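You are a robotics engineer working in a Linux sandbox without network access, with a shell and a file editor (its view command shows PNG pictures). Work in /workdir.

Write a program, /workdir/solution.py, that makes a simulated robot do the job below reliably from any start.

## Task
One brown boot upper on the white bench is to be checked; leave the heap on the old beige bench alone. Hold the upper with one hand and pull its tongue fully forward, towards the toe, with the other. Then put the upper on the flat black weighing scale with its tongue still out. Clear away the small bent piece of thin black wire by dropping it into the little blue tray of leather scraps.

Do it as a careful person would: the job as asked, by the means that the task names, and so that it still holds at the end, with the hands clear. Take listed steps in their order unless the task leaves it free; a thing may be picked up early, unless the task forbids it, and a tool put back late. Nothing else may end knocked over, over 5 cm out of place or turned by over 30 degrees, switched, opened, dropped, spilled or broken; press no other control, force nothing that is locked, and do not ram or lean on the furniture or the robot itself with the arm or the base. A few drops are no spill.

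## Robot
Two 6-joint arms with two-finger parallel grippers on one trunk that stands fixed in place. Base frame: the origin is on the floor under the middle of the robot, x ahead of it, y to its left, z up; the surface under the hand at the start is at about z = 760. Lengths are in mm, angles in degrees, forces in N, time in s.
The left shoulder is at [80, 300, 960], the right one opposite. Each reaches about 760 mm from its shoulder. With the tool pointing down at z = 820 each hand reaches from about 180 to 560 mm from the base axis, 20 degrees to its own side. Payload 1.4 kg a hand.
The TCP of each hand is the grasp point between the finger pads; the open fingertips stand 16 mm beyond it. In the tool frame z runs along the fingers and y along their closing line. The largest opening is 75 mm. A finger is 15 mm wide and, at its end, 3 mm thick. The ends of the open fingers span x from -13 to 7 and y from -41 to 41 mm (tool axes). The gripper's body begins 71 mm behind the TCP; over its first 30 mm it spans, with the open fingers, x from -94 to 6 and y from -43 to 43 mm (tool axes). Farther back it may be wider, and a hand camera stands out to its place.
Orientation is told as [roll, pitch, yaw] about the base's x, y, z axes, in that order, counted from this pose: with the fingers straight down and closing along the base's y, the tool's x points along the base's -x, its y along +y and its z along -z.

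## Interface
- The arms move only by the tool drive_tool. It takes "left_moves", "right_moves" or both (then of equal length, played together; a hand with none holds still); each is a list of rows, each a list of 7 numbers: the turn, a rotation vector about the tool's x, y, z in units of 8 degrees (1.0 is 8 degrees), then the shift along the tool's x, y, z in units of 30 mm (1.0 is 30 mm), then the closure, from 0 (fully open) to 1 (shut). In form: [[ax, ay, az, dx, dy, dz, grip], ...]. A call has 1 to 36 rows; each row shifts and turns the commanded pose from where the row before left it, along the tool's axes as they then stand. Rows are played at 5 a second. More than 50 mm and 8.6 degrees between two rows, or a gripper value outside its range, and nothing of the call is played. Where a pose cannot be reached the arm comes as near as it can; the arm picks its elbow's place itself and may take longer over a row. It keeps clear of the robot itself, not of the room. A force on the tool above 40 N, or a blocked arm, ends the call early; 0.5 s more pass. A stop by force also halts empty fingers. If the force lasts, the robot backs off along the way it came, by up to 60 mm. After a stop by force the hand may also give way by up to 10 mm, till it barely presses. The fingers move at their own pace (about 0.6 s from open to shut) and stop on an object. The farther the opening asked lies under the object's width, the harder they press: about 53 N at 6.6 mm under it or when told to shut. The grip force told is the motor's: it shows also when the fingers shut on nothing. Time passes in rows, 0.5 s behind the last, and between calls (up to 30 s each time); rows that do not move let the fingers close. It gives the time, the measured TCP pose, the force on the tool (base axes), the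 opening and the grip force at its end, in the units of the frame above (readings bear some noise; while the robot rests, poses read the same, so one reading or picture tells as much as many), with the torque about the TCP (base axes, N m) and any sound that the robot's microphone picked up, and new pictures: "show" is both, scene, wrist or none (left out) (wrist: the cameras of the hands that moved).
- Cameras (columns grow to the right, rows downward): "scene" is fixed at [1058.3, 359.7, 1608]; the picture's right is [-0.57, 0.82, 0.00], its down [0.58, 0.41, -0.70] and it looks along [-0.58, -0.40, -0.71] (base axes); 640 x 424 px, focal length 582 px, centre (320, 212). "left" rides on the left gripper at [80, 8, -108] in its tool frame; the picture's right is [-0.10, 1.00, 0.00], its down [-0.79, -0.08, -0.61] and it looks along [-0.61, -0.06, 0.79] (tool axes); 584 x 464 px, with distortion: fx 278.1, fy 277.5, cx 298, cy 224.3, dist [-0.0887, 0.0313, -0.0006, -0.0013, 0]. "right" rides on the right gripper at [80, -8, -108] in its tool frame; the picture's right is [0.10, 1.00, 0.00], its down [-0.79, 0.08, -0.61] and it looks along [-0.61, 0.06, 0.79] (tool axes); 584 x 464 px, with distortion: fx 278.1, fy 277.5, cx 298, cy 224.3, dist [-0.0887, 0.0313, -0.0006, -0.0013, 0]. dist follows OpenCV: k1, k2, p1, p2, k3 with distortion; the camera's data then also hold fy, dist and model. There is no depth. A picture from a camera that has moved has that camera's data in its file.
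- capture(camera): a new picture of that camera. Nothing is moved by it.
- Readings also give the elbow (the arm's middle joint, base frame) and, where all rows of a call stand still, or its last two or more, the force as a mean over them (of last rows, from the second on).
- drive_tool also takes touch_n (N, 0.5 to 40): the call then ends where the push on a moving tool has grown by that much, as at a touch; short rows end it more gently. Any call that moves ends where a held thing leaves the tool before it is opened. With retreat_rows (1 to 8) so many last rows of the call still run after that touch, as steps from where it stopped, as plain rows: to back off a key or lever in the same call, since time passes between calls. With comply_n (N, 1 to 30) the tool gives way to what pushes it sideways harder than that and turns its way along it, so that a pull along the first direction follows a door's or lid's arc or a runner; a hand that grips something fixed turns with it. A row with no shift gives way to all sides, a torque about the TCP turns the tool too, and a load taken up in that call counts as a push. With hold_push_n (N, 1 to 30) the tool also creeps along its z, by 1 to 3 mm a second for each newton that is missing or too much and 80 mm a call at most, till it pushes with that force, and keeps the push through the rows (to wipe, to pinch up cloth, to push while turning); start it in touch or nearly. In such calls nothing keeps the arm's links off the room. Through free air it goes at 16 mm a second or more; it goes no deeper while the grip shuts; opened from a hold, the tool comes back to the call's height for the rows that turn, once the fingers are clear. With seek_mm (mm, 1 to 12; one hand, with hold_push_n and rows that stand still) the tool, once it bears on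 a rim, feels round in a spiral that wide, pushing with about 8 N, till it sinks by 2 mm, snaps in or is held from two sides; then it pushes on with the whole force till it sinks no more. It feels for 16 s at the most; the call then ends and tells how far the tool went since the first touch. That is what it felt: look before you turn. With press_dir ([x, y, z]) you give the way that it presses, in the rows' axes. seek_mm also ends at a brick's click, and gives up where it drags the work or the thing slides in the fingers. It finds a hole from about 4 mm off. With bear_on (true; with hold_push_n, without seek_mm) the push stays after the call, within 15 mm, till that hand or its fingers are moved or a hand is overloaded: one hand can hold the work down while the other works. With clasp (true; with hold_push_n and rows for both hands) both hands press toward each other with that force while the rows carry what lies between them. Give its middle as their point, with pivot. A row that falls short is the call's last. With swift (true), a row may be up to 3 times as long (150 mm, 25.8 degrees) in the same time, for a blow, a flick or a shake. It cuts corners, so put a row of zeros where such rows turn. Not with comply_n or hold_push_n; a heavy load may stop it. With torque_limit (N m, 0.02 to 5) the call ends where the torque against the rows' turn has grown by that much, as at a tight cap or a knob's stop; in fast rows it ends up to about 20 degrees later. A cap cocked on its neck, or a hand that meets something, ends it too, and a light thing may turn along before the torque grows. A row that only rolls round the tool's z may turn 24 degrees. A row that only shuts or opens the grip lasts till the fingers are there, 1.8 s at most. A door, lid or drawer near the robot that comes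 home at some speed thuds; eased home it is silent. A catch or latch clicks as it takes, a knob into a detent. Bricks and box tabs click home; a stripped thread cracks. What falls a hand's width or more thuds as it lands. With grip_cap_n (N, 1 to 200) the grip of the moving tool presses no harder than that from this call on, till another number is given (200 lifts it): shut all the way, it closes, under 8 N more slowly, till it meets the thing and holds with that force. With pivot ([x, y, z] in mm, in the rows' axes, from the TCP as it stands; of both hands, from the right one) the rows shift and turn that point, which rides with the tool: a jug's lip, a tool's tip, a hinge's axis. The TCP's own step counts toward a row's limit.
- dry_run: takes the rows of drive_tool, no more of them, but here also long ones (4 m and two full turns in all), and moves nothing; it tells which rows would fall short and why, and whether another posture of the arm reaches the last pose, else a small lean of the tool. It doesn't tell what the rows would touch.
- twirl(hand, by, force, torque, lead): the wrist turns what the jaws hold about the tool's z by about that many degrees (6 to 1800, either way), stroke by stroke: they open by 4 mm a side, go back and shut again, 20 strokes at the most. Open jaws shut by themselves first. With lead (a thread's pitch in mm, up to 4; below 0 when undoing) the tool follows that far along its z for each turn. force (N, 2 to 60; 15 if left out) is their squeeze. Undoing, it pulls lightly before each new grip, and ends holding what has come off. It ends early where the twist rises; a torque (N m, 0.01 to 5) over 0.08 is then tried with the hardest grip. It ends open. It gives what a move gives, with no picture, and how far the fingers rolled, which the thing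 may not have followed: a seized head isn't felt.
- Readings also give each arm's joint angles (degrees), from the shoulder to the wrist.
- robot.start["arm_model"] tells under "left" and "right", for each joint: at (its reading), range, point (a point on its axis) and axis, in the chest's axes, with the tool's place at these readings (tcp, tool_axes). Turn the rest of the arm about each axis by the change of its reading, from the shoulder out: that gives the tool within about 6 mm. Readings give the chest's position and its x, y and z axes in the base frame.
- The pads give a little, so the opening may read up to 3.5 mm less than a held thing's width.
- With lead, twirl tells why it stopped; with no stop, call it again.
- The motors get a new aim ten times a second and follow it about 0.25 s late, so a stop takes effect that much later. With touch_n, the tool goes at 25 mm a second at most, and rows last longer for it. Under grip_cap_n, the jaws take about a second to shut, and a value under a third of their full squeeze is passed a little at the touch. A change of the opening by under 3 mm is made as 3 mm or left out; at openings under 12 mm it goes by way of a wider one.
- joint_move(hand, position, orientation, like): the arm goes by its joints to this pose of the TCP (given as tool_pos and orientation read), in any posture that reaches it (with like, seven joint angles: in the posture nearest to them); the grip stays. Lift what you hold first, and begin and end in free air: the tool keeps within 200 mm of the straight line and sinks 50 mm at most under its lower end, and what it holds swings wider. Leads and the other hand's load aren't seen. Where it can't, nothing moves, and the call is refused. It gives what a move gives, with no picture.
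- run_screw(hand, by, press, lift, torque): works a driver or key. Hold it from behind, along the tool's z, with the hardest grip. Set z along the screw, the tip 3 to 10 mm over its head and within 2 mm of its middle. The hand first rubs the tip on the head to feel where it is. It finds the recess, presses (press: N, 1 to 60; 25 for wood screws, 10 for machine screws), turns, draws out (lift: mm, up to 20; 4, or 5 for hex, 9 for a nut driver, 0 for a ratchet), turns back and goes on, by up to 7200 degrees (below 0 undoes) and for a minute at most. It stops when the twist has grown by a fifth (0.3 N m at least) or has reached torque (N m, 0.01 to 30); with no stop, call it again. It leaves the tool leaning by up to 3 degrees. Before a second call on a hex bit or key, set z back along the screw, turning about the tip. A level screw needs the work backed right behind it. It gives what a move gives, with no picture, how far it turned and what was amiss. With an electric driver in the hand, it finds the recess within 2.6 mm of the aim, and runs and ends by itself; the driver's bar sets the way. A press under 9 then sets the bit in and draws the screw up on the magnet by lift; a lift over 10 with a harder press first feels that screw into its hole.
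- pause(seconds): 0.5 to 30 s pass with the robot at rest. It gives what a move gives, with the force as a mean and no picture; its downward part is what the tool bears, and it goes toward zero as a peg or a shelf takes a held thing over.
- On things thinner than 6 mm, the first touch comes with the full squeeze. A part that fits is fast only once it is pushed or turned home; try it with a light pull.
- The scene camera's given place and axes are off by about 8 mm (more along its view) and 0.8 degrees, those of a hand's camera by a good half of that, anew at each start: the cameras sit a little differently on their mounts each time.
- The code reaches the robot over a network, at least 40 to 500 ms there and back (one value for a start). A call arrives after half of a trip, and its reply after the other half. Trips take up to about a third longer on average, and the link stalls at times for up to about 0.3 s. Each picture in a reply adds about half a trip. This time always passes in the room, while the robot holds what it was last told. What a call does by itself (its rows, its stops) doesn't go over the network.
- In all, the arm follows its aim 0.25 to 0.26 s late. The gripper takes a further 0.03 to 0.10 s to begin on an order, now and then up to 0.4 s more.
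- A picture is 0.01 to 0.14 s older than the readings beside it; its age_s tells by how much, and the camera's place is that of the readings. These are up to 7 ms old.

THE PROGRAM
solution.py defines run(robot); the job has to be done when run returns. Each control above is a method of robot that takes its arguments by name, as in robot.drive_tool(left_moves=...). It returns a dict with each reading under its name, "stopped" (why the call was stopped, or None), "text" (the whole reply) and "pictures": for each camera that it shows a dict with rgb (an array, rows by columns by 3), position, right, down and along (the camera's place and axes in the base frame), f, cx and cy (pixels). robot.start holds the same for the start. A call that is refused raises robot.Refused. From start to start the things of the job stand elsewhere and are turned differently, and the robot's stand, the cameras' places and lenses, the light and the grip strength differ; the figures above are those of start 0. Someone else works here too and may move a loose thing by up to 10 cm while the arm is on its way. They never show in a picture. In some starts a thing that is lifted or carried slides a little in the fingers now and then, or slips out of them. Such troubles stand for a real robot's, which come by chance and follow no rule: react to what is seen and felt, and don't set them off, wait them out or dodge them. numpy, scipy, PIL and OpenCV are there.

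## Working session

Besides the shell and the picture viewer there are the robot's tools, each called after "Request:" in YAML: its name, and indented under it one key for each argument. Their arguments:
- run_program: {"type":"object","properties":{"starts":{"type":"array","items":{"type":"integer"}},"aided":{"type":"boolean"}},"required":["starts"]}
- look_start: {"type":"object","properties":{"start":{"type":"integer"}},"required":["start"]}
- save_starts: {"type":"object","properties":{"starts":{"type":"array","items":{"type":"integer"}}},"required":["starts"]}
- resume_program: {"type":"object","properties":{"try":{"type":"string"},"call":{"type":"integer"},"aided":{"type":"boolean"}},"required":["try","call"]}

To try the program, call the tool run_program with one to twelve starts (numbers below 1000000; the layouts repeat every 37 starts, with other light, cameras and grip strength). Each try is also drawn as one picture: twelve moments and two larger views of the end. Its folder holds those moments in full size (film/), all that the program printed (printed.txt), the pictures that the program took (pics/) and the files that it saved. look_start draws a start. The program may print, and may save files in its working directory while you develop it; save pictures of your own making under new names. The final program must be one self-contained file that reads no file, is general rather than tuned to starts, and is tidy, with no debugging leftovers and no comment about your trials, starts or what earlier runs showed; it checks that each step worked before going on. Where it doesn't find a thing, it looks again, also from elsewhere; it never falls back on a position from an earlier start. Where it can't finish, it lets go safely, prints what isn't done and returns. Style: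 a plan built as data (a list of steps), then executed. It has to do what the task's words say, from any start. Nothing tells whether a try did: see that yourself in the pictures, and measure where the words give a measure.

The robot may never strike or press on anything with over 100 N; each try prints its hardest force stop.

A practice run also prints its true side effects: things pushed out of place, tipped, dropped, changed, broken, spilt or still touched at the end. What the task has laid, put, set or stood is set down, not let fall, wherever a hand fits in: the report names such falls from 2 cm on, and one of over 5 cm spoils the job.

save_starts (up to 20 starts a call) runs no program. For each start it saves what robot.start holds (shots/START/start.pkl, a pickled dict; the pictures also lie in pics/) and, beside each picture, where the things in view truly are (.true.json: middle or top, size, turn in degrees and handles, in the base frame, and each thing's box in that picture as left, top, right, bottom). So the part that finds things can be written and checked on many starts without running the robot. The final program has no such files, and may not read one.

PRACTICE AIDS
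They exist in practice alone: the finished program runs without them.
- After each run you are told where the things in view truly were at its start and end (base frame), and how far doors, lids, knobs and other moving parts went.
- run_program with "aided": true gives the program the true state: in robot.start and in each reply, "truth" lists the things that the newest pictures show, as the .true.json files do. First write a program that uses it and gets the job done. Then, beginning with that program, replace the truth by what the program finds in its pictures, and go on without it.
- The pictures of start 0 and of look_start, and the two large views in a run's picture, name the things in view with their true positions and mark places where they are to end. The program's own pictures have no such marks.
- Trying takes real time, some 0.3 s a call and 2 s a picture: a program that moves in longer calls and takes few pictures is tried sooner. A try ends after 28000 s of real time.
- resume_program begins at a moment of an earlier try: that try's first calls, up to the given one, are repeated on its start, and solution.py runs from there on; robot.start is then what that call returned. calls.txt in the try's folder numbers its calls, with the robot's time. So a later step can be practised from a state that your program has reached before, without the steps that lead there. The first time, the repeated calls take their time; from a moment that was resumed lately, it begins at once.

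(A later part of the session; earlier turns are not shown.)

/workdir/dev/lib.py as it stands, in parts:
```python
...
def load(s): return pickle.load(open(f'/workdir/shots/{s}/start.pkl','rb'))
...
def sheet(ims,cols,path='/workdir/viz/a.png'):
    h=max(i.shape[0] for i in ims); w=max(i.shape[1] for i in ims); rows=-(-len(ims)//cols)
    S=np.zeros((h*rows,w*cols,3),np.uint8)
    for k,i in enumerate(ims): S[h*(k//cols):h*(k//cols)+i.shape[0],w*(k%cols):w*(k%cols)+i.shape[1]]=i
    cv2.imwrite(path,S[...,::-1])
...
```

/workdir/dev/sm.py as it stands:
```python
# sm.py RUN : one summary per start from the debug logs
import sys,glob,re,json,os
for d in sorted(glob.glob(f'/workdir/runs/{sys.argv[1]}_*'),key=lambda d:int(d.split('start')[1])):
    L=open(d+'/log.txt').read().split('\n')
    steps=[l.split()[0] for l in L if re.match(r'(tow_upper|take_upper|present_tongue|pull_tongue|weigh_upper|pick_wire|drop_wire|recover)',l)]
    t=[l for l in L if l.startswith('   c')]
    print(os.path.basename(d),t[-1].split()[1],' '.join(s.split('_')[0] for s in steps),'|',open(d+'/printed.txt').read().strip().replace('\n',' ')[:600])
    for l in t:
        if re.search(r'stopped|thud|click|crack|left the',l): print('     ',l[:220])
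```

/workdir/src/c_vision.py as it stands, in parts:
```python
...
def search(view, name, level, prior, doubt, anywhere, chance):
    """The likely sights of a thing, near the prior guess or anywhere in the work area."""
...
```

Request:
run_program:
  starts: [120,121,125,126,127,130,132,133,136,137]
  aided: true

```text
start 120: the program ran to its end; ended at 185 s after 114 calls; force stops 0; side effects: none; picture: runs/025_start120/film.png
truly, at the start (base frame, mm): boot upper middle [467.0, 34.0, 827.0], turned -1.0 degrees; boot tongue middle [469.0, 33.0, 869.0], turned to -0.0 degrees (shut 0.0, open 75.0); kitchen scale pan top [534.0, 210.0, 778.0], turned -90.0 degrees; bent wire tie middle [557.0, -147.0, 774.0], turned -117.0 degrees; scrap tray middle [666.0, -216.0, 777.0], turned 100.0 degrees; strip of arrow stickers middle [313.0, -245.0, 764.0], its own corners [[298.0, -156.0, 760.0], [282.0, -330.0, 760.0], [325.0, -334.0, 771.0], [341.0, -160.0, 771.0]], 89% lying open; kitchen scale tare button middle [430.0, 155.0, 779.0], slid to -0.0 (shut 0.0, open 2.0); kitchen scale middle [516.0, 210.0, 769.0], turned -90.0 degrees; zero key middle [610.0, 333.0, 816.0], slid to -0.0 (shut 0.0, open 6.0); count key middle [610.0, 365.0, 816.0], slid to -0.0 (shut 0.0, open 6.0); long white string middle [419.0, -386.0, 761.0]
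truly, at the end (base frame, mm): boot upper middle [545.0, 209.0, 845.0], turned -20.0 degrees; boot tongue middle [616.0, 182.0, 889.0], turned to 75.0 degrees (shut 0.0, open 75.0); kitchen scale pan top [534.0, 210.0, 778.0], turned -90.0 degrees; bent wire tie middle [680.0, -225.0, 777.0], turned 173.0 degrees; scrap tray middle [666.0, -216.0, 777.0], turned 100.0 degrees; strip of arrow stickers middle [313.0, -245.0, 764.0], its own corners [[298.0, -156.0, 760.0], [282.0, -330.0, 760.0], [325.0, -334.0, 771.0], [341.0, -160.0, 771.0]], 89% lying open; long white string middle [419.0, -386.0, 761.0]; kitchen scale tare button middle [430.0, 155.0, 779.0], slid to -0.0 (shut 0.0, open 2.0); kitchen scale middle [516.0, 210.0, 769.0], turned -90.0 degrees; mobile phone middle [394.0, -591.0, 765.0], turned -88.0 degrees; zero key middle [610.0, 333.0, 816.0], slid to -0.0 (shut 0.0, open 6.0); count key middle [610.0, 365.0, 816.0], slid to -0.0 (shut 0.0, open 6.0)
truly, parts that move: boot tongue turns from 0 (shut) to 75 (open) degrees: -0 at the start, -0 to 75 on the way, 75 at the end; kitchen scale tare button slides from 0 (shut) to 2 (open) mm: -0 at the start, -0 to -0 on the way, -0 at the end; zero key slides from 0 (shut) to 6 (open) mm: -0 at the start, -0 to -0 on the way, -0 at the end; count key slides from 0 (shut) to 6 (open) mm: -0 at the start, -0 to -0 on the way, -0 at the end
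All steps are done and checked.

start 121: the program ran to its end; ended at 218 s after 114 calls; force stops 0; side effects: none; picture: runs/025_start121/film.png
truly, at the start (base frame, mm): boot upper middle [471.0, 41.0, 827.0], turned -2.0 degrees; boot tongue middle [473.0, 40.0, 869.0], turned to -0.0 degrees (shut 0.0, open 75.0); kitchen scale pan top [418.0, 255.0, 778.0], turned -90.0 degrees; bent wire tie middle [352.0, -54.0, 774.0], turned -12.0 degrees; scrap tray middle [684.0, -152.0, 777.0], turned 151.0 degrees; kitchen scale tare button middle [314.0, 200.0, 779.0], slid to -0.0 (shut 0.0, open 2.0); strip of arrow stickers middle [263.0, -245.0, 764.0], its own corners [[248.0, -156.0, 760.0], [232.0, -330.0, 760.0], [275.0, -334.0, 771.0], [291.0, -160.0, 771.0]], 89% lying open; kitchen scale middle [400.0, 255.0, 769.0], turned -90.0 degrees; long white string middle [369.0, -386.0, 761.0]; zero key middle [560.0, 333.0, 816.0], slid to -0.0 (shut 0.0, open 6.0)
truly, at the end (base frame, mm): boot upper middle [419.0, 258.0, 845.0], turned -19.0 degrees; boot tongue middle [490.0, 231.0, 889.0], turned to 75.0 degrees (shut 0.0, open 75.0); kitchen scale pan top [418.0, 255.0, 778.0], turned -90.0 degrees; bent wire tie middle [678.0, -149.0, 777.0], turned 11.0 degrees; scrap tray middle [684.0, -152.0, 777.0], turned 151.0 degrees; strip of arrow stickers middle [263.0, -245.0, 764.0], its own corners [[248.0, -156.0, 760.0], [232.0, -330.0, 760.0], [275.0, -334.0, 771.0], [291.0, -160.0, 771.0]], 89% lying open; long white string middle [369.0, -386.0, 761.0]; kitchen scale middle [400.0, 255.0, 769.0], turned -90.0 degrees; zero key middle [560.0, 333.0, 816.0], slid to -0.0 (shut 0.0, open 6.0); count key middle [560.0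, 365.0, 816.0], slid to -0.0 (shut 0.0, open 6.0); mobile phone middle [344.0, -590.0, 765.0], turned -88.0 degrees
truly, parts that move: boot tongue turns from 0 (shut) to 75 (open) degrees: -0 at the start, -0 to 75 on the way, 75 at the end; kitchen scale tare button slides from 0 (shut) to 2 (open) mm: -0 at the start, -0 to -0 on the way, -0 at the end; zero key slides from 0 (shut) to 6 (open) mm: -0 at the start, -0 to -0 on the way, -0 at the end; count key slides from 0 (shut) to 6 (open) mm: -0 at the start, -0 to -0 on the way, -0 at the end
All steps are done and checked.

start 125: the program ran to its end; ended at 197 s after 123 calls; force stops 0; side effects: none; picture: runs/025_start125/film.png
truly, at the start (base frame, mm): boot upper middle [661.0, -80.0, 827.0], turned -5.0 degrees; boot tongue middle [663.0, -82.0, 869.0], turned to -0.0 degrees (shut 0.0, open 75.0); kitchen scale pan top [497.0, 160.0, 778.0], turned -90.0 degrees; bent wire tie middle [426.0, -173.0, 774.0], turned 16.0 degrees; scrap tray middle [596.0, -264.0, 777.0], turned -148.0 degrees; strip of arrow stickers middle [263.0, -295.0, 764.0], its own corners [[248.0, -206.0, 760.0], [232.0, -380.0, 760.0], [275.0, -384.0, 771.0], [291.0, -210.0, 771.0]], 89% lying open; kitchen scale tare button middle [393.0, 105.0, 779.0], slid to -0.0 (shut 0.0, open 2.0); count key middle [560.0, 315.0, 816.0], slid to -0.0 (shut 0.0, open 6.0); zero key middle [560.0, 283.0, 816.0], slid to -0.0 (shut 0.0, open 6.0); long white string middle [369.0, -436.0, 761.0]; kitchen scale middle [479.0, 160.0, 769.0], turned -90.0 degrees; leather offcut middle [576.0, -235.0, 765.0], turned -148.0 degrees; leather offcut middle [582.0, -259.0, 765.0], turned -146.0 degrees;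 leather offcut middle [602.0, -275.0, 765.0], turned -157.0 degrees; leather offcut middle [608.0, -300.0, 765.0], turned -140.0 degrees
truly, at the end (base frame, mm): boot upper middle [507.0, 158.0, 845.0], turned -20.0 degrees; boot tongue middle [578.0, 131.0, 889.0], turned to 75.0 degrees (shut 0.0, open 75.0); kitchen scale pan top [497.0, 160.0, 778.0], turned -90.0 degrees; bent wire tie middle [600.0, -253.0, 777.0], turned 5.0 degrees; scrap tray middle [596.0, -264.0, 777.0], turned -148.0 degrees; strip of arrow stickers middle [263.0, -295.0, 764.0], its own corners [[248.0, -206.0, 760.0], [232.0, -380.0, 760.0], [275.0, -384.0, 771.0], [291.0, -210.0, 771.0]], 89% lying open; long white string middle [369.0, -436.0, 761.0]; count key middle [560.0, 315.0, 816.0], slid to -0.0 (shut 0.0, open 6.0); zero key middle [560.0, 283.0, 816.0], slid to -0.0 (shut 0.0, open 6.0); kitchen scale tare button middle [393.0, 105.0, 779.0], slid to -0.0 (shut 0.0, open 2.0); kitchen scale middle [479.0, 160.0, 769.0], turned -90.0 degrees; mobile phone middle [344.0, -640.0, 765.0], turned -88.0 degrees; leather offcut middle [582.0, -259.0, 765.0], turned -146.0 degrees; leather offcut middle [576.0, -235.0, 765.0], turned -148.0 degrees; leather offcut middle [602.0, -275.0, 765.0], turned -157.0 degrees; leather offcut middle [608.0, -300.0, 765.0], turned -140.0 degrees
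truly, parts that move: boot tongue turns from 0 (shut) to 75 (open) degrees: -0 at the start, -0 to 75 on the way, 75 at the end; kitchen scale tare button slides from 0 (shut) to 2 (open) mm: -0 at the start, -0 to -0 on the way, -0 at the end; count key slides from 0 (shut) to 6 (open) mm: -0 at the start, -0 to -0 on the way, -0 at the end; zero key slides from 0 (shut) to 6 (open) mm: -0 at the start, -0 to -0 on the way, -0 at the end
All steps are done and checked.

start 126: the program ran to its end; ended at 212 s after 113 calls; force stops 0; side effects: none; picture: runs/025_start126/film.png
truly, at the start (base frame, mm): boot upper middle [582.0, 103.0, 827.0], turned 7.0 degrees; boot tongue middle [585.0, 102.0, 869.0], turned to -0.0 degrees (shut 0.0, open 75.0); kitchen scale pan top [468.0, 319.0, 778.0], turned -90.0 degrees; bent wire tie middle [466.0, -38.0, 774.0], turned -58.0 degrees; scrap tray middle [597.0, -63.0, 777.0], turned -2.0 degrees; long white string middle [419.0, -336.0, 761.0]; strip of arrow stickers middle [313.0, -195.0, 764.0], its own corners [[298.0, -106.0, 760.0], [282.0, -280.0, 760.0], [325.0, -284.0, 771.0], [341.0, -109.0, 771.0]], 89% lying open; mobile phone middle [394.0, -540.0, 765.0], turned -88.0 degrees; leather offcut middle [597.0, -98.0, 765.0], turned -3.0 degrees; kitchen scale tare button middle [364.0, 264.0, 779.0], slid to -0.0 (shut 0.0, open 2.0); leather offcut middle [605.0, -75.0, 765.0], turned -1.0 degrees; leather offcut middle [598.0, -51.0, 765.0], turned -12.0 degrees; leather offcut middle [607.0, -27.0, 765.0], turned 5.0 degrees; kitchen scale middle [450.0, 319.0, 769.0], turned -90.0 degrees
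truly, at the end (base frame, mm): boot upper middle [478.0, 319.0, 845.0], turned -19.0 degrees; boot tongue middle [550.0, 292.0, 889.0], turned to 75.0 degrees (shut 0.0, open 75.0); bent wire tie middle [601.0, -76.0, 777.0], turned 10.0 degrees; scrap tray middle [597.0, -63.0, 777.0], turned -2.0 degrees; kitchen scale tare button middle [364.0, 264.0, 779.0], slid to -0.0 (shut 0.0, open 2.0); long white string middle [419.0, -336.0, 761.0]; strip of arrow stickers middle [313.0, -195.0, 764.0], its own corners [[298.0, -106.0, 760.0], [282.0, -280.0, 760.0], [325.0, -284.0, 771.0], [341.0, -109.0, 771.0]], 89% lying open; kitchen scale middle [450.0, 319.0, 769.0], turned -90.0 degrees; mobile phone middle [394.0, -540.0, 765.0], turned -88.0 degrees; zero key middle [610.0, 383.0, 816.0], slid to -0.0 (shut 0.0, open 6.0); count key middle [610.0, 415.0, 816.0], slid to -0.0 (shut 0.0, open 6.0); boot upper middle [409.0, -727.0, 915.0], turned -50.0 degrees
truly, parts that move: boot tongue turns from 0 (shut) to 75 (open) degrees: -0 at the start, -0 to 75 on the way, 75 at the end; kitchen scale tare button slides from 0 (shut) to 2 (open) mm: -0 at the start, -0 to -0 on the way, -0 at the end; zero key slides from 0 (shut) to 6 (open) mm: -0 at the start, -0 to -0 on the way, -0 at the end; count key slides from 0 (shut) to 6 (open) mm: -0 at the start, -0 to -0 on the way, -0 at the end
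All steps are done and checked.

start 127: the program ran to its end; ended at 354 s after 185 calls; force stops 0; side effects: none; picture: runs/025_start127/film.png
truly, at the start (base frame, mm): boot upper middle [591.0, 8.0, 827.0], turned 169.0 degrees; boot tongue middle [589.0, 10.0, 869.0], turned to -0.0 degrees (shut 0.0, open 75.0); kitchen scale pan top [469.0, 210.0, 778.0], turned -90.0 degrees; bent wire tie middle [550.0, -208.0, 774.0], turned -13.0 degrees; scrap tray middle [706.0, -246.0, 777.0], turned 5.0 degrees; kitchen scale tare button middle [365.0, 155.0, 779.0], slid to -0.0 (shut 0.0, open 2.0); strip of arrow stickers middle [263.0, -245.0, 764.0], its own corners [[248.0, -156.0, 760.0], [232.0, -330.0, 760.0], [275.0, -334.0, 771.0], [291.0, -160.0, 771.0]], 89% lying open; kitchen scale middle [451.0, 210.0, 769.0], turned -90.0 degrees; long white string middle [369.0, -386.0, 761.0]; zero key middle [560.0, 333.0, 816.0], slid to -0.0 (shut 0.0, open 6.0)
truly, at the end (base frame, mm): boot upper middle [470.0, 211.0, 845.0], turned -19.0 degrees; boot tongue middle [542.0, 185.0, 889.0], turned to 74.9 degrees (shut 0.0, open 75.0); kitchen scale pan top [469.0, 210.0, 778.0], turned -90.0 degrees; bent wire tie middle [706.0, -261.0, 766.0], turned -165.0 degrees; scrap tray middle [706.0, -246.0, 777.0], turned 5.0 degrees; strip of arrow stickers middle [263.0, -245.0, 764.0], its own corners [[248.0, -156.0, 760.0], [232.0, -330.0, 760.0], [275.0, -334.0, 771.0], [291.0, -160.0, 771.0]], 89% lying open; long white string middle [369.0, -386.0, 761.0]; kitchen scale middle [451.0, 210.0, 769.0], turned -90.0 degrees; zero key middle [560.0, 333.0, 816.0], slid to -0.0 (shut 0.0, open 6.0); count key middle [560.0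, 365.0, 816.0], slid to -0.0 (shut 0.0, open 6.0); mobile phone middle [344.0, -590.0, 765.0], turned -88.0 degrees
truly, parts that move: boot tongue turns from 0 (shut) to 75 (open) degrees: -0 at the start, -0 to 75 on the way, 74.9 at the end; kitchen scale tare button slides from 0 (shut) to 2 (open) mm: -0 at the start, -0 to -0 on the way, -0 at the end; zero key slides from 0 (shut) to 6 (open) mm: -0 at the start, -0 to -0 on the way, -0 at the end; count key slides from 0 (shut) to 6 (open) mm: -0 at the start, -0 to -0 on the way, -0 at the end
Setback in 'pick up the wire': the right hand missed the wire.
Setback in 'pick up the wire': the wire is out of reach.
All steps are done and checked.

start 130: the program ran to its end; ended at 198 s after 116 calls; force stops 0; side effects: none; picture: runs/025_start130/film.png
truly, at the start (base frame, mm): boot upper middle [499.0, 21.0, 827.0], turned -8.0 degrees; boot tongue middle [501.0, 19.0, 869.0], turned to -0.0 degrees (shut 0.0, open 75.0); kitchen scale pan top [551.0, 260.0, 778.0], turned -90.0 degrees; bent wire tie middle [501.0, -169.0, 774.0], turned -165.0 degrees; scrap tray middle [646.0, -179.0, 777.0], turned -119.0 degrees; long white string middle [419.0, -336.0, 761.0]; strip of arrow stickers middle [313.0, -195.0, 764.0], its own corners [[298.0, -106.0, 760.0], [282.0, -280.0, 760.0], [325.0, -284.0, 771.0], [341.0, -109.0, 771.0]], 89% lying open; mobile phone middle [394.0, -540.0, 765.0], turned -88.0 degrees; leather offcut middle [614.0, -163.0, 765.0], turned -120.0 degrees; leather offcut middle [632.0, -181.0, 765.0], turned -118.0 degrees; leather offcut middle [656.0, -186.0, 765.0], turned -128.0 degrees; leather offcut middle [674.0, -204.0, 765.0], turned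 -111.0 degrees; kitchen scale tare button middle [447.0, 205.0, 779.0], slid to -0.0 (shut 0.0, open 2.0); white string scrap middle [741.0, -339.0, 762.0]; kitchen scale middle [533.0, 260.0, 769.0], turned -90.0 degrees
truly, at the end (base frame, mm): boot upper middle [559.0, 267.0, 845.0], turned -15.0 degrees; boot tongue middle [633.0, 245.0, 889.0], turned to 75.0 degrees (shut 0.0, open 75.0); kitchen scale pan top [551.0, 260.0, 778.0], turned -90.0 degrees; bent wire tie middle [660.0, -185.0, 777.0], turned 177.0 degrees; scrap tray middle [646.0, -179.0, 777.0], turned -119.0 degrees; long white string middle [418.0, -332.0, 761.0]; strip of arrow stickers middle [313.0, -195.0, 764.0], its own corners [[298.0, -106.0, 760.0], [282.0, -280.0, 760.0], [325.0, -284.0, 771.0], [341.0, -109.0, 771.0]], 89% lying open; kitchen scale tare button middle [447.0, 205.0, 779.0], slid to -0.0 (shut 0.0, open 2.0); mobile phone middle [394.0, -540.0, 765.0], turned -88.0 degrees; kitchen scale middle [533.0, 260.0, 769.0], turned -90.0 degrees; zero key middle [610.0, 383.0, 816.0], slid to -0.0 (shut 0.0, open 6.0); count key middle [610.0, 415.0, 816.0], slid to -0.0 (shut 0.0, open 6.0); boot upper middle [409.0, -727.0, 915.0], turned -50.0 degrees; boot tongue middle [429.0, -741.0, 941.0], turned to -0.0 degrees (shut -50.0, open 20.0)
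truly, parts that move: boot tongue turns from 0 (shut) to 75 (open) degrees: -0 at the start, -0 to 75 on the way, 75 at the end; kitchen scale tare button slides from 0 (shut) to 2 (open) mm: -0 at the start, -0 to -0 on the way, -0 at the end; zero key slides from 0 (shut) to 6 (open) mm: -0 at the start, -0 to -0 on the way, -0 at the end; count key slides from 0 (shut) to 6 (open) mm: -0 at the start, -0 to -0 on the way, -0 at the end; boot tongue turns from 0 (shut) to 75 (open) degrees: 75 at the start, 75 to 75 on the way, 75 at the end; boot tongue turns from -50 (shut) to 20 (open) degrees: -0 at the start, -0 to -0 on the way, -0 at the end
All steps are done and checked.

start 132: the program ran to its end; ended at 369 s after 189 calls; force stops 0; side effects: none; picture: runs/025_start132/film.png
truly, at the start (base frame, mm): boot upper middle [610.0, 13.0, 827.0], turned 176.0 degrees; boot tongue middle [608.0, 14.0, 869.0], turned to -0.0 degrees (shut 0.0, open 75.0); kitchen scale pan top [624.0, 210.0, 778.0], turned -90.0 degrees; bent wire tie middle [560.0, -182.0, 774.0], turned -151.0 degrees; scrap tray middle [758.0, -154.0, 777.0], turned 47.0 degrees; strip of arrow stickers middle [363.0, -245.0, 764.0], its own corners [[348.0, -156.0, 760.0], [332.0, -330.0, 760.0], [375.0, -334.0, 771.0], [391.0, -160.0, 771.0]], 89% lying open; kitchen scale tare button middle [520.0, 155.0, 779.0], slid to -0.0 (shut 0.0, open 2.0); kitchen scale middle [606.0, 210.0, 769.0], turned -90.0 degrees; zero key middle [660.0, 333.0, 816.0], slid to -0.0 (shut 0.0, open 6.0); count key middle [660.0, 365.0, 816.0], slid to -0.0 (shut 0.0, open 6.0); long white string middle [469.0, -386.0, 761.0]
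truly, at the end (base frame, mm): boot upper middle [632.0, 210.0, 845.0], turned -20.0 degrees; boot tongue middle [703.0, 183.0, 889.0], turned to 74.9 degrees (shut 0.0, open 75.0); kitchen scale pan top [624.0, 210.0, 778.0], turned -90.0 degrees; bent wire tie middle [765.0, -158.0, 777.0], turned -179.0 degrees; scrap tray middle [758.0, -154.0, 777.0], turned 47.0 degrees; strip of arrow stickers middle [362.0, -247.0, 764.0], its own corners [[343.0, -159.0, 760.0], [335.0, -334.0, 760.0], [378.0, -336.0, 771.0], [387.0, -161.0, 771.0]], 90% lying open; long white string middle [469.0, -386.0, 761.0]; kitchen scale tare button middle [520.0, 155.0, 779.0], slid to -0.0 (shut 0.0, open 2.0); mobile phone middle [444.0, -591.0, 765.0], turned -88.0 degrees; kitchen scale middle [606.0, 210.0, 769.0], turned -90.0 degrees; zero key middle [660.0, 333.0, 816.0], slid to -0.0 (shut 0.0, open 6.0); count key middle [660.0, 365.0, 816.0], slid to -0.0 (shut 0.0, open 6.0)
truly, parts that move: boot tongue turns from 0 (shut) to 75 (open) degrees: -0 at the start, -0 to 75 on the way, 74.9 at the end; kitchen scale tare button slides from 0 (shut) to 2 (open) mm: -0 at the start, -0 to -0 on the way, -0 at the end; zero key slides from 0 (shut) to 6 (open) mm: -0 at the start, -0 to -0 on the way, -0 at the end; count key slides from 0 (shut) to 6 (open) mm: -0 at the start, -0 to -0 on the way, -0 at the end
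All steps are done and checked.

start 133: the program ran to its end; ended at 197 s after 114 calls; force stops 0; side effects: none; picture: runs/025_start133/film.png
truly, at the start (base frame, mm): boot upper middle [524.0, 5.0, 827.0], turned -13.0 degrees; boot tongue middle [526.0, 3.0, 869.0], turned to -0.0 degrees (shut 0.0, open 75.0); kitchen scale pan top [573.0, 210.0, 778.0], turned -90.0 degrees; bent wire tie middle [591.0, -284.0, 774.0], turned -138.0 degrees; scrap tray middle [778.0, -244.0, 777.0], turned 17.0 degrees; strip of arrow stickers middle [263.0, -245.0, 764.0], its own corners [[248.0, -156.0, 760.0], [232.0, -330.0, 760.0], [275.0, -334.0, 771.0], [291.0, -160.0, 771.0]], 89% lying open; kitchen scale tare button middle [469.0, 155.0, 779.0], slid to -0.0 (shut 0.0, open 2.0); long white string middle [369.0, -386.0, 761.0]; kitchen scale middle [555.0, 210.0, 769.0], turned -90.0 degrees; zero key middle [560.0, 333.0, 816.0], slid to -0.0 (shut 0.0, open 6.0); count key middle [560.0, 365.0, 816.0], slid to -0.0 (shut 0.0, open 6.0)
truly, at the end (base frame, mm): boot upper middle [577.0, 221.0, 845.0], turned -20.0 degrees; boot tongue middle [648.0, 195.0, 889.0], turned to 75.0 degrees (shut 0.0, open 75.0); kitchen scale pan top [573.0, 210.0, 778.0], turned -90.0 degrees; bent wire tie middle [787.0, -246.0, 777.0], turned 178.0 degrees; scrap tray middle [778.0, -244.0, 777.0], turned 17.0 degrees; strip of arrow stickers middle [263.0, -245.0, 764.0], its own corners [[248.0, -156.0, 760.0], [232.0, -330.0, 760.0], [275.0, -334.0, 771.0], [291.0, -160.0, 771.0]], 89% lying open; long white string middle [369.0, -386.0, 761.0]; count key middle [560.0, 365.0, 816.0], slid to -0.0 (shut 0.0, open 6.0); kitchen scale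 tare button middle [469.0, 155.0, 779.0], slid to -0.0 (shut 0.0, open 2.0); mobile phone middle [344.0, -590.0, 765.0], turned -88.0 degrees; kitchen scale middle [555.0, 210.0, 769.0], turned -90.0 degrees
truly, parts that move: boot tongue turns from 0 (shut) to 75 (open) degrees: -0 at the start, -0 to 75 on the way, 75 at the end; kitchen scale tare button slides from 0 (shut) to 2 (open) mm: -0 at the start, -0 to -0 on the way, -0 at the end; zero key slides from 0 (shut) to 6 (open) mm: -0 at the start, -0 to -0 on the way, -0 at the end; count key slides from 0 (shut) to 6 (open) mm: -0 at the start, -0 to -0 on the way, -0 at the end
All steps are done and checked.

start 136: the program ran to its end; ended at 312 s after 165 calls; force stops 0; side effects: none; picture: runs/025_start136/film.png
truly, at the start (base frame, mm): boot upper middle [557.0, -56.0, 827.0], turned 170.0 degrees; boot tongue middle [555.0, -54.0, 869.0], turned to -0.0 degrees (shut 0.0, open 75.0); kitchen scale pan top [515.0, 210.0, 778.0], turned -90.0 degrees; bent wire tie middle [600.0, -245.0, 774.0], turned -149.0 degrees; scrap tray middle [766.0, -283.0, 777.0], turned -96.0 degrees; strip of arrow stickers middle [213.0, -245.0, 764.0], its own corners [[198.0, -156.0, 760.0], [182.0, -330.0, 760.0], [225.0, -334.0, 771.0], [241.0, -160.0, 771.0]], 89% lying open; zero key middle [510.0, 333.0, 816.0], slid to -0.0 (shut 0.0, open 6.0); count key middle [510.0, 365.0, 816.0], slid to -0.0 (shut 0.0, open 6.0); kitchen scale tare button middle [411.0, 155.0, 779.0], slid to -0.0 (shut 0.0, open 2.0); kitchen scale middle [497.0, 210.0, 769.0], turned -90.0 degrees; long white string middle [319.0, -386.0, 761.0]
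truly, at the end (base frame, mm): boot upper middle [522.0, 201.0, 845.0], turned -20.0 degrees; boot tongue middle [593.0, 173.0, 889.0], turned to 75.0 degrees (shut 0.0, open 75.0); bent wire tie middle [778.0, -277.0, 779.0], turned 166.0 degrees; scrap tray middle [766.0, -283.0, 777.0], turned -96.0 degrees; long white string middle [319.0, -386.0, 761.0]; strip of arrow stickers middle [213.0, -245.0, 764.0], its own corners [[198.0, -156.0, 760.0], [182.0, -330.0, 760.0], [225.0, -334.0, 771.0], [241.0, -160.0, 771.0]], 89% lying open; zero key middle [510.0, 333.0, 816.0], slid to -0.0 (shut 0.0, open 6.0); count key middle [510.0, 365.0, 816.0], slid to -0.0 (shut 0.0, open 6.0); kitchen scale middle [497.0, 210.0, 769.0], turned -90.0 degrees; mobile phone middle [294.0, -590.0, 765.0], turned -88.0 degrees; boot upper middle [309.0, -777.0, 915.0], turned -50.0 degrees; white string scrap middle [641.0, -389.0, 762.0]
truly, parts that move: boot tongue turns from 0 (shut) to 75 (open) degrees: -0 at the start, -0 to 75 on the way, 75 at the end; zero key slides from 0 (shut) to 6 (open) mm: -0 at the start, -0 to -0 on the way, -0 at the end; count key slides from 0 (shut) to 6 (open) mm: -0 at the start, -0 to -0 on the way, -0 at the end; kitchen scale tare button slides from 0 (shut) to 2 (open) mm: -0 at the start, -0 to -0 on the way, -0 at the end
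All steps are done and checked.

start 137: the program ran to its end; ended at 262 s after 144 calls; force stops 0; side effects: none; picture: runs/025_start137/film.png
truly, at the start (base frame, mm): boot upper middle [459.0, 10.0, 827.0], turned -10.0 degrees; boot tongue middle [461.0, 8.0, 869.0], turned to -0.0 degrees (shut 0.0, open 75.0); kitchen scale pan top [534.0, 210.0, 778.0], turned -90.0 degrees; bent wire tie middle [400.0, -216.0, 774.0], turned 125.0 degrees; scrap tray middle [709.0, -209.0, 777.0], turned 172.0 degrees; strip of arrow stickers middle [313.0, -245.0, 764.0], its own corners [[298.0, -156.0, 760.0], [282.0, -330.0, 760.0], [325.0, -334.0, 771.0], [341.0, -160.0, 771.0]], 89% lying open; kitchen scale tare button middle [430.0, 155.0, 779.0], slid to -0.0 (shut 0.0, open 2.0); long white string middle [419.0, -386.0, 761.0]; kitchen scale middle [516.0, 210.0, 769.0], turned -90.0 degrees
truly, at the end (base frame, mm): boot upper middle [541.0, 204.0, 845.0], turned -16.0 degrees; boot tongue middle [614.0, 181.0, 889.0], turned to 74.8 degrees (shut 0.0, open 75.0); kitchen scale pan top [534.0, 210.0, 778.0], turned -90.0 degrees; bent wire tie middle [723.0, -216.0, 777.0], turned -164.0 degrees; scrap tray middle [709.0, -209.0, 777.0], turned 172.0 degrees; strip of arrow stickers middle [313.0, -245.0, 764.0], its own corners [[298.0, -156.0, 760.0], [282.0, -330.0, 760.0], [325.0, -334.0, 771.0], [341.0, -160.0, 771.0]], 89% lying open; long white string middle [419.0, -386.0, 761.0]; kitchen scale tare button middle [430.0, 155.0, 779.0], slid to -0.0 (shut 0.0, open 2.0); kitchen scale middle [516.0, 210.0, 769.0], turned -90.0 degrees; mobile phone middle [394.0, -591.0, 765.0], turned -88.0 degrees; zero key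 middle [610.0, 333.0, 816.0], slid to -0.0 (shut 0.0, open 6.0); count key middle [610.0, 365.0, 816.0], slid to -0.0 (shut 0.0, open 6.0)
truly, parts that move: boot tongue turns from 0 (shut) to 75 (open) degrees: -0 at the start, -0 to 75 on the way, 74.8 at the end; kitchen scale tare button slides from 0 (shut) to 2 (open) mm: -0 at the start, -0 to -0 on the way, -0 at the end; zero key slides from 0 (shut) to 6 (open) mm: -0 at the start, -0 to -0 on the way, -0 at the end; count key slides from 0 (shut) to 6 (open) mm: -0 at the start, -0 to -0 on the way, -0 at the end
Setback in 'put the upper on the scale': a move was stopped (stopped in row 1 (left hand): the held thing left the tool; the commanded pose is now the measured one).
All steps are done and checked.
```

```bash
cd /workdir/dev; python sm.py 025 | cut -c1-260; cd ..; sed -n '/^pick_wire/,$p' runs/025_start127/log.txt | cut -c1-170 | head -70; sed -n '/^weigh_upper/,/^pick_wire/p' runs/025_start137/log.txt | cut -c1-150 | head -48
```

```text
025_start120 t182 take present pull weigh pick drop | All steps are done and checked.
025_start121 t214 take present pull weigh pick drop | All steps are done and checked.
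025_start125 t194 take present pull weigh pick drop | All steps are done and checked.
025_start126 t208 take present pull weigh pick drop | All steps are done and checked.
025_start127 t350 tow take take pull weigh pick recover pick recover pick drop | Setback in 'pick up the wire': the right hand missed the wire. Setback in 'pick up the wire': the wire is out of reach. All steps are done and checked.
025_start130 t195 take present pull weigh pick drop | All steps are done and checked.
025_start132 t365 tow take take take pull weigh pick drop | All steps are done and checked.
025_start133 t194 take present pull weigh pick drop | All steps are done and checked.
025_start136 t308 tow take take pull weigh pick drop | All steps are done and checked.
025_start137 t259 take present pull weigh recover take weigh pick drop | Setback in 'put the upper on the scale': a move was stopped (stopped in row 1 (left hand): the held thing left the tool; the commanded pose is now the measured one). All steps are done an
         c66 t128 n5 l[502 100 948][1 -60 -12] F[2 -2 0] w0.0 m45  stopped in row 1 (left hand): the held thing left the tool; the commanded pose is now the measured one 
pick_wire
   c124 t239 n12 r[502 -198 1006][-2 -38 1] F[0 -0 3] w55.4 m21   
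   c125 t240 n1 r[502 -197 1002][-2 -38 1] F[0 -0 3] w55.4 m21   
   c126 t242 n3 r[502 -197 999][-2 -37 1] F[-2 -2 -0] w50.4 m21 {'grip_cap_n': 200}  
  f47 wire/right q0.94 [550 -190 -12 1] b[-10.2 0.8 9.1]  T[550 -208 774 -13] 
   c128 t246 n10 r[508 -184 867][-1 -39 1] F[1 -0 2] w50.4 m37   
  f48 wire/right q0.89 [561 -193 -12 5] b[-6.7 0.5 9.3]  T[550 -208 774 -13] 
   c130 t249 n5 r[541 -186 810][-1 -39 -0] F[-6 -1 2] w50.4 m33   
   c131 t250 n1 r[545 -187 812][-0 -39 -0] F[-6 0 1] w50.4 m33   
  f49 wire/right q0.67 [575 -200 -11 5] b[-1.1 -2.1 11.6]  T[550 -208 774 -13] 
   c133 t253 n2 r[560 -193 810][3 -42 -1] F[0 1 2] w50.4 m33   
  f50 wire/right q0.78 [570 -200 -13 3] b[-7.0 -1.2 11.7]  T[550 -208 774 -13] 
   c135 t256 n2 r[573 -194 800][2 -42 -3] F[-5 -1 1] w50.4 m30   
   c136 t259 n8 r[579 -194 799][2 -43 -3] F[-8 -2 5] w50.4 m30 {'hold_push_n': 3}  
shut_on wire right
   c137 t260 n3 r[578 -194 796][2 -43 -3] F[-3 -0 3] w0.0 m30 {'grip_cap_n': 200}  
!! Setback the right hand missed the wire
recover
   c138 t264 n14 r[521 -195 962][2 -40 -3] F[0 -2 -2] w0.0 m26   
   c139 t268 n16 r[284 -341 1022][1 -23 -1] F[4 0 3] w0.0 m22   
   c140 t269 n1 r[281 -340 1018][1 -22 -0] F[-1 2 -2] w0.0 m22   
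  f51 boot/scene q0.73 [475 205 -19 73] b[4.1 0.0 -0.0]  T[470 211 -19 75] z18 tilt0 
  f52 tray/scene q0.44 [703 -241 6 -0] b[4.1 0.0 -0.0]  T[706 -246 777 5] 
  f53 wire/scene q0.93 [619 -216 156 5] b[4.1 0.0 -0.0]  T[620 -222 762 162] 
pick_wire
   c142 t276 n11 r[490 -216 981][4 -31 -12] F[-7 -3 -3] w0.0 m21   
   c143 t277 n1 r[492 -215 981][4 -31 -11] F[-4 -1 -2] w0.0 m21   
   c144 t279 n3 r[493 -214 981][4 -31 -11] F[-1 -1 -1] w50.4 m21 {'grip_cap_n': 200}  
  f54 wire/right q0.99 [619 -216 157 7] b[-3.0 -2.0 9.3]  T[620 -222 762 162] 
   c146 t283 n10 r[587 -197 869][4 -30 -11] F[-9 -1 -0] w50.4 m11   
  f55 wire/right q0.89 [627 -219 156 6] b[-5.4 -1.5 9.1]  T[620 -222 762 162] 
   c148 t286 n4 r[608 -205 815][4 -28 -12] F[-9 -2 0] w50.4 m8   
  f56 wire/right q0.68 [656 -221 163 8] b[13.3 -2.9 6.3]  T[620 -222 762 162] 
!! Setback the wire is out of reach
recover
   c150 t291 n13 r[507 -210 955][4 -28 -12] F[7 0 2] w50.4 m18   
   c151 t294 n12 r[277 -340 999][3 -16 -0] F[4 0 4] w50.4 m21   
   c152 t295 n1 r[280 -340 998][3 -17 -1] F[-1 1 0] w50.4 m21   
  f57 boot/scene q0.71 [474 206 -19 73] b[4.1 0.0 -0.0]  T[470 211 -19 75] z18 tilt0 
  f58 tray/scene q0.44 [703 -241 6 -0] b[4.1 0.0 -0.0]  T[706 -246 777 5] 
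  f59 wire/scene q0.93 [619 -216 156 6] b[4.1 0.0 -0.0]  T[620 -222 762 162] 
pick_wire
   c154 t303 n16 r[522 -196 961][6 -35 -23] F[-7 -3 -3] w50.4 m19   
   c155 t304 n1 r[528 -194 962][6 -35 -23] F[-6 -3 -2] w50.4 m18   
   c156 t305 n3 r[529 -194 963][6 -35 -23] F[-5 -2 -1] w50.4 m18 {'grip_cap_n': 200}  
  f60 wire/right q0.99 [625 -219 157 11] b[-5.1 -3.1 8.5]  T[620 -222 762 162] 
   c158 t309 n8 r[577 -189 862][7 -37 -23] F[-7 -2 0] w50.4 m20   
  f61 wire/right q0.85 [628 -219 157 9] b[-8.8 -2.0 8.9]  T[620 -222 762 162] 
   c160 t313 n4 r[605 -200 814][6 -37 -22] F[-11 -2 1] w50.4 m17   
  f62 wire/right q0.68 [633 -222 158 7] b[-7.0 -1.6 10.6]  T[620 -222 762 162] 
   c162 t316 n2 r[629 -207 800][6 -40 -22] F[-10 -2 1] w50.4 m14   
   c163 t318 n8 r[632 -208 796][6 -40 -22] F[-8 -1 4] w50.4 m14 {'hold_push_n': 3}  
shut_on wire right
   c164 t320 n3 r[636 -208 795][7 -40 -23] F[-6 -1 3] w2.5 m13 {'grip_cap_n': 200}  
   c165 t322 n7 r[632 -209 868][5 -39 -22] F[-1 0 -3] w2.5 m9   
   c166 t323 n2 r[637 -208 896][7 -40 -22] F[-5 -0 -2] w2.5 m8   
drop_wire
  f63 tray/scene q0.44 [703 -240 6 -0] b[4.1 0.0 -0.0]  T[706 -246 777 5] 
   c168 t327 n8 r[621 -247 907][1 -56 4] F[10 2 -1] w2.5 m28   
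   c169 t328 n1 r[618 -249 902][1 -56 4] F[-1 1 -0] w2.5 m30   
  f64 tray/right q0.72 [718 -248 10 0] b[-22.2 -0.3 8.2]  T[706 -246 777 5] 
   c171 t331 n4 r[660 -251 896][-0 -59 5] F[-7 0 1] w2.5 m23   
   c172 t332 n1 r[660 -252 882][-0 -58 5] F[-10 -1 1] w2.5 m23   
  f65 tray/right q0.81 [709 -247 7 -0] b[-30.5 1.7 5.3]  T[706 -246 777 5] 
   c174 t334 n3 r[689 -253 866][-4 -56 4] F[-12 -1 1] w2.5 m14   
   c175 t335 n1 r[688 -247 864][-4 -55 4] F[-0 0 0] w2.5 m14   
  f66 tray/right q0.79 [710 -243 7 0] b[-28.7 1.8 4.8]  T[706 -246 777 5] 
   c177 t337 n2 r[704 -244 843][-3 -55 4] F[-13 -2 1] w2.5 m11   
   c178 t339 n3 r[703 -244 843][-3 -55 4] F[-7 -1 1] w35.6 m11 {'grip_cap_n': 200}  
   c179 t341 n9 r[621 -245 913][-3 -49 7] F[7 1 -1] w35.6 m21   
weigh_upper
  f24 scale/scene q0.61 [516 221 -0 0] b[-11.3 0.0 -0.0]  T[516 210 769 -90] 
  f25 tray/scene q0.75 [712 -204 -7 0] b[-11.3 0.0 -0.0]  T[709 -209 777 172] 
  f26 wire/scene q0.99 [397 -216 125 1] b[-11.3 0.0 -0.0]  T[400 -216 774 125] 
carry_upper [534 221 -20]
   c60 t119 n3 l[382 57 892][8 -54 -18] F[0 -0 -5] w7.8 m43   
  f27 boot/scene q0.74 [444 14 -15 76] b[-11.3 -1.6 -1.8] h12 T[441 15 -16 75] z0 tilt4 
   c62 t122 n2 l[390 47 910][6 -55 -16] F[0 1 -4] w7.8 m47   
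  f28 boot/scene q0.77 [451 3 -15 76] b[-11.3 -0.6 -0.4] h30 T[450 3 -16 75] z25 tilt2 
   c64 t126 n11 l[491 105 935][3 -56 -14] F[-3 2 -1] w9.9 m45   
  f29 boot/scene q0.72 [542 41 -10 76] b[-11.3 -10.5 -7.8] h55 T[523 67 -10 74] z-3 tilt14 
   c66 t128 n5 l[502 100 948][1 -60 -12] F[2 -2 0] w0.0 m45  stopped in row 1 (left hand): the held thing left the tool; the commanded pose is now the
!! Setback a move was stopped (stopped in row 1 (left hand): the held thing left the tool; the commanded pose is now the measured one)
recover
let_go
   c67 t129 n3 l[502 100 948][1 -60 -12] F[-0 -1 0] w40.1 m45 {'grip_cap_n': 200}  
   c68 t132 n9 l[407 115 997][1 -51 -13] F[-0 2 -3] w40.1 m46   
   c69 t135 n12 l[283 338 1010][-6 -9 1] F[2 -0 2] w40.1 m12   
   c70 t136 n1 l[280 340 1008][-6 -8 1] F[1 -1 -1] w40.1 m12   
  f30 boot/scene q0.61 [528 83 -8 76] b[-11.3 0.0 -0.0]  T[527 72 -9 75] z-3 tilt10 
  f31 tray/scene q0.75 [712 -204 -7 0] b[-11.3 0.0 -0.0]  T[709 -209 777 172] 
  f32 wire/scene q0.99 [397 -216 125 0] b[-11.3 0.0 -0.0]  T[400 -216 774 125] 
hold_upper
take_upper left [-72 32 115] z[0.84 0.13 -0.52]
   c72 t143 n10 l[365 126 974][-0 -50 -4] F[3 -2 3] w40.1 m48   
   c73 t144 n1 l[367 126 973][-0 -51 -4] F[3 -2 3] w40.1 m47   
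   c74 t145 n3 l[367 126 972][-0 -51 -4] F[0 -0 2] w40.1 m47 {'grip_cap_n': 200}  
  f33 boot/left q0.63 [527 49 -8 75] b[-18.0 -4.5 -0.6]  T[527 72 -9 75] z-3 tilt10 
  f34 boot/scene q0.61 [527 83 -8 76] b[-11.3 0.0 -0.0]  T[527 72 -9 75] z-3 tilt10 
   c77 t150 n5 l[394 93 929][18 -56 -19] F[-2 4 1] w40.1 m47   
  f35 boot/left q0.52 [526 53 -9 74] b[-13.3 -5.4 -1.2]  T[527 72 -9 75] z-3 tilt10 
   c79 t154 n6 l[459 97 892][22 -56 -21] F[-5 3 1] w40.1 m50   
   c80 t155 n1 l[461 95 889][20 -56 -21] F[-2 2 1] w40.1 m50   
  f36 boot/left q0.43 [528 65 -8 77] b[-12.0 -4.5 -1.5]  T[527 72 -9 75] z-3 tilt10 
   c82 t158 n1 l[464 104 886][18 -55 -18] F[0 0 -1] w40.1 m51   
   c83 t159 n1 l[462 106 883][19 -55 -18] F[4 -3 -1] w40.1 m51   
   c84 t160 n1 l[460 107 886][19 -55 -18] F[2 -3 -1] w40.1 m51   
  f37 boot/left q0.43 [529 63 -8 77] b[-14.1 -3.9 -0.7]  T[527 72 -9 75] z-3 tilt10 
shut_on boot left
   c86 t165 n3 l[460 107 887][18 -55 -18] F[1 -1 -0] w9.5 m51 {'grip_cap_n': 200}  
  f38 boot/scene q0.66 [524 49 -13 77] b[-11.3 -1.2 0.4] h-2 T[524 70 -12 75] z-3 tilt9 
weigh_upper
  f39 tray/scene q0.76 [712 -239 -7 -0] b[-11.3 0.0 -0.0]  T[709 -209 777 172] 
  f40 wire/scene q0.99 [397 -250 125 0] b[-11.3 0.0 -0.0]  T[400 -216 774 125] 
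carry_upper [533 187 -20]
   c89 t170 n3 l[449 114 900][20 -52 -20] F[-2 2 -4] w9.2 m50   
  f41 boot/scene q0.66 [511 53 -15 77] b[-11.3 -3.0 -1.8] h12 T[509 78 -13 75] z-7 tilt11 
   c91 t172 n2 l[460 111 917][16 -54 -16] F[0 -0 -4] w9.2 m48   
```

```bash
cd /workdir/dev; grep -n "wire/right" ../runs/025_start130/log.txt | cut -c1-100; cat fs.py | head -20; python - <<'E'
import json,numpy as np
from lib import *
T=json.load(open('/workdir/shots/19/pics/000_scene.true.json'))['things']
print([t for t in T if 'string' in t['name']])
import cv2
ims=[cv2.imread(f'/workdir/runs/025_start127/fit_{k:03d}.jpg')[...,::-1] for k in (48,49,50)]
import re
ks=[int(re.search(r'f(\d+) ',l).group(1)) for l in open('/workdir/runs/025_start130/log.txt') if 'wire/right' in l][:3]
ims+=[cv2.imread(f'/workdir/runs/025_start130/fit_{k:03d}.jpg')[...,::-1] for k in ks]
sheet(ims,3)
E
```

```text
107:  f36 wire/right q0.98 [499 -159 -161 -4] b[-5.3 3.6 4.6]  T[501 -169 774 -165] 
109:  f37 wire/right q0.93 [499 -164 -159 -5] b[-9.2 2.4 4.0]  T[501 -169 774 -165] 
112:  f38 wire/right q0.92 [502 -169 -161 -6] b[-4.8 0.6 3.6]  T[501 -169 774 -165] 
137:  f44 wire/right q0.58 NO [914 357 -166 -8] b[-5.2 0.5 0.1]  T[660 -185 777 177] 
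# fs.py RUN f1,f2,... [cols] : sheet of fit overlays
import sys,cv2,numpy as np
from lib import sheet
ims=[]
for part in sys.argv[1:]:
    if ':' not in part: continue
    run,ks=part.split(':')
    import glob; d=glob.glob(f'/workdir/runs/{run}' if '_' in run else f'/workdir/runs/{run}_*')[0]
    ims+=[cv2.imread(f'{d}/fit_{int(k):03d}.jpg')[...,::-1] for k in ks.split(',')]
sheet(ims,3 if len(ims)>4 else 2)
[{'name': 'long white string', 'centre': [419.0, -336.0, 761.0], 'corners': [[545.0, -200.0, 761.0], [425.0, -210.0, 761.0], [372.0, -467.0, 761.0], [465.0, -494.0, 761.0]], 'top_z': 761.0, 'box': [45, 245, 204, 300]}]
```

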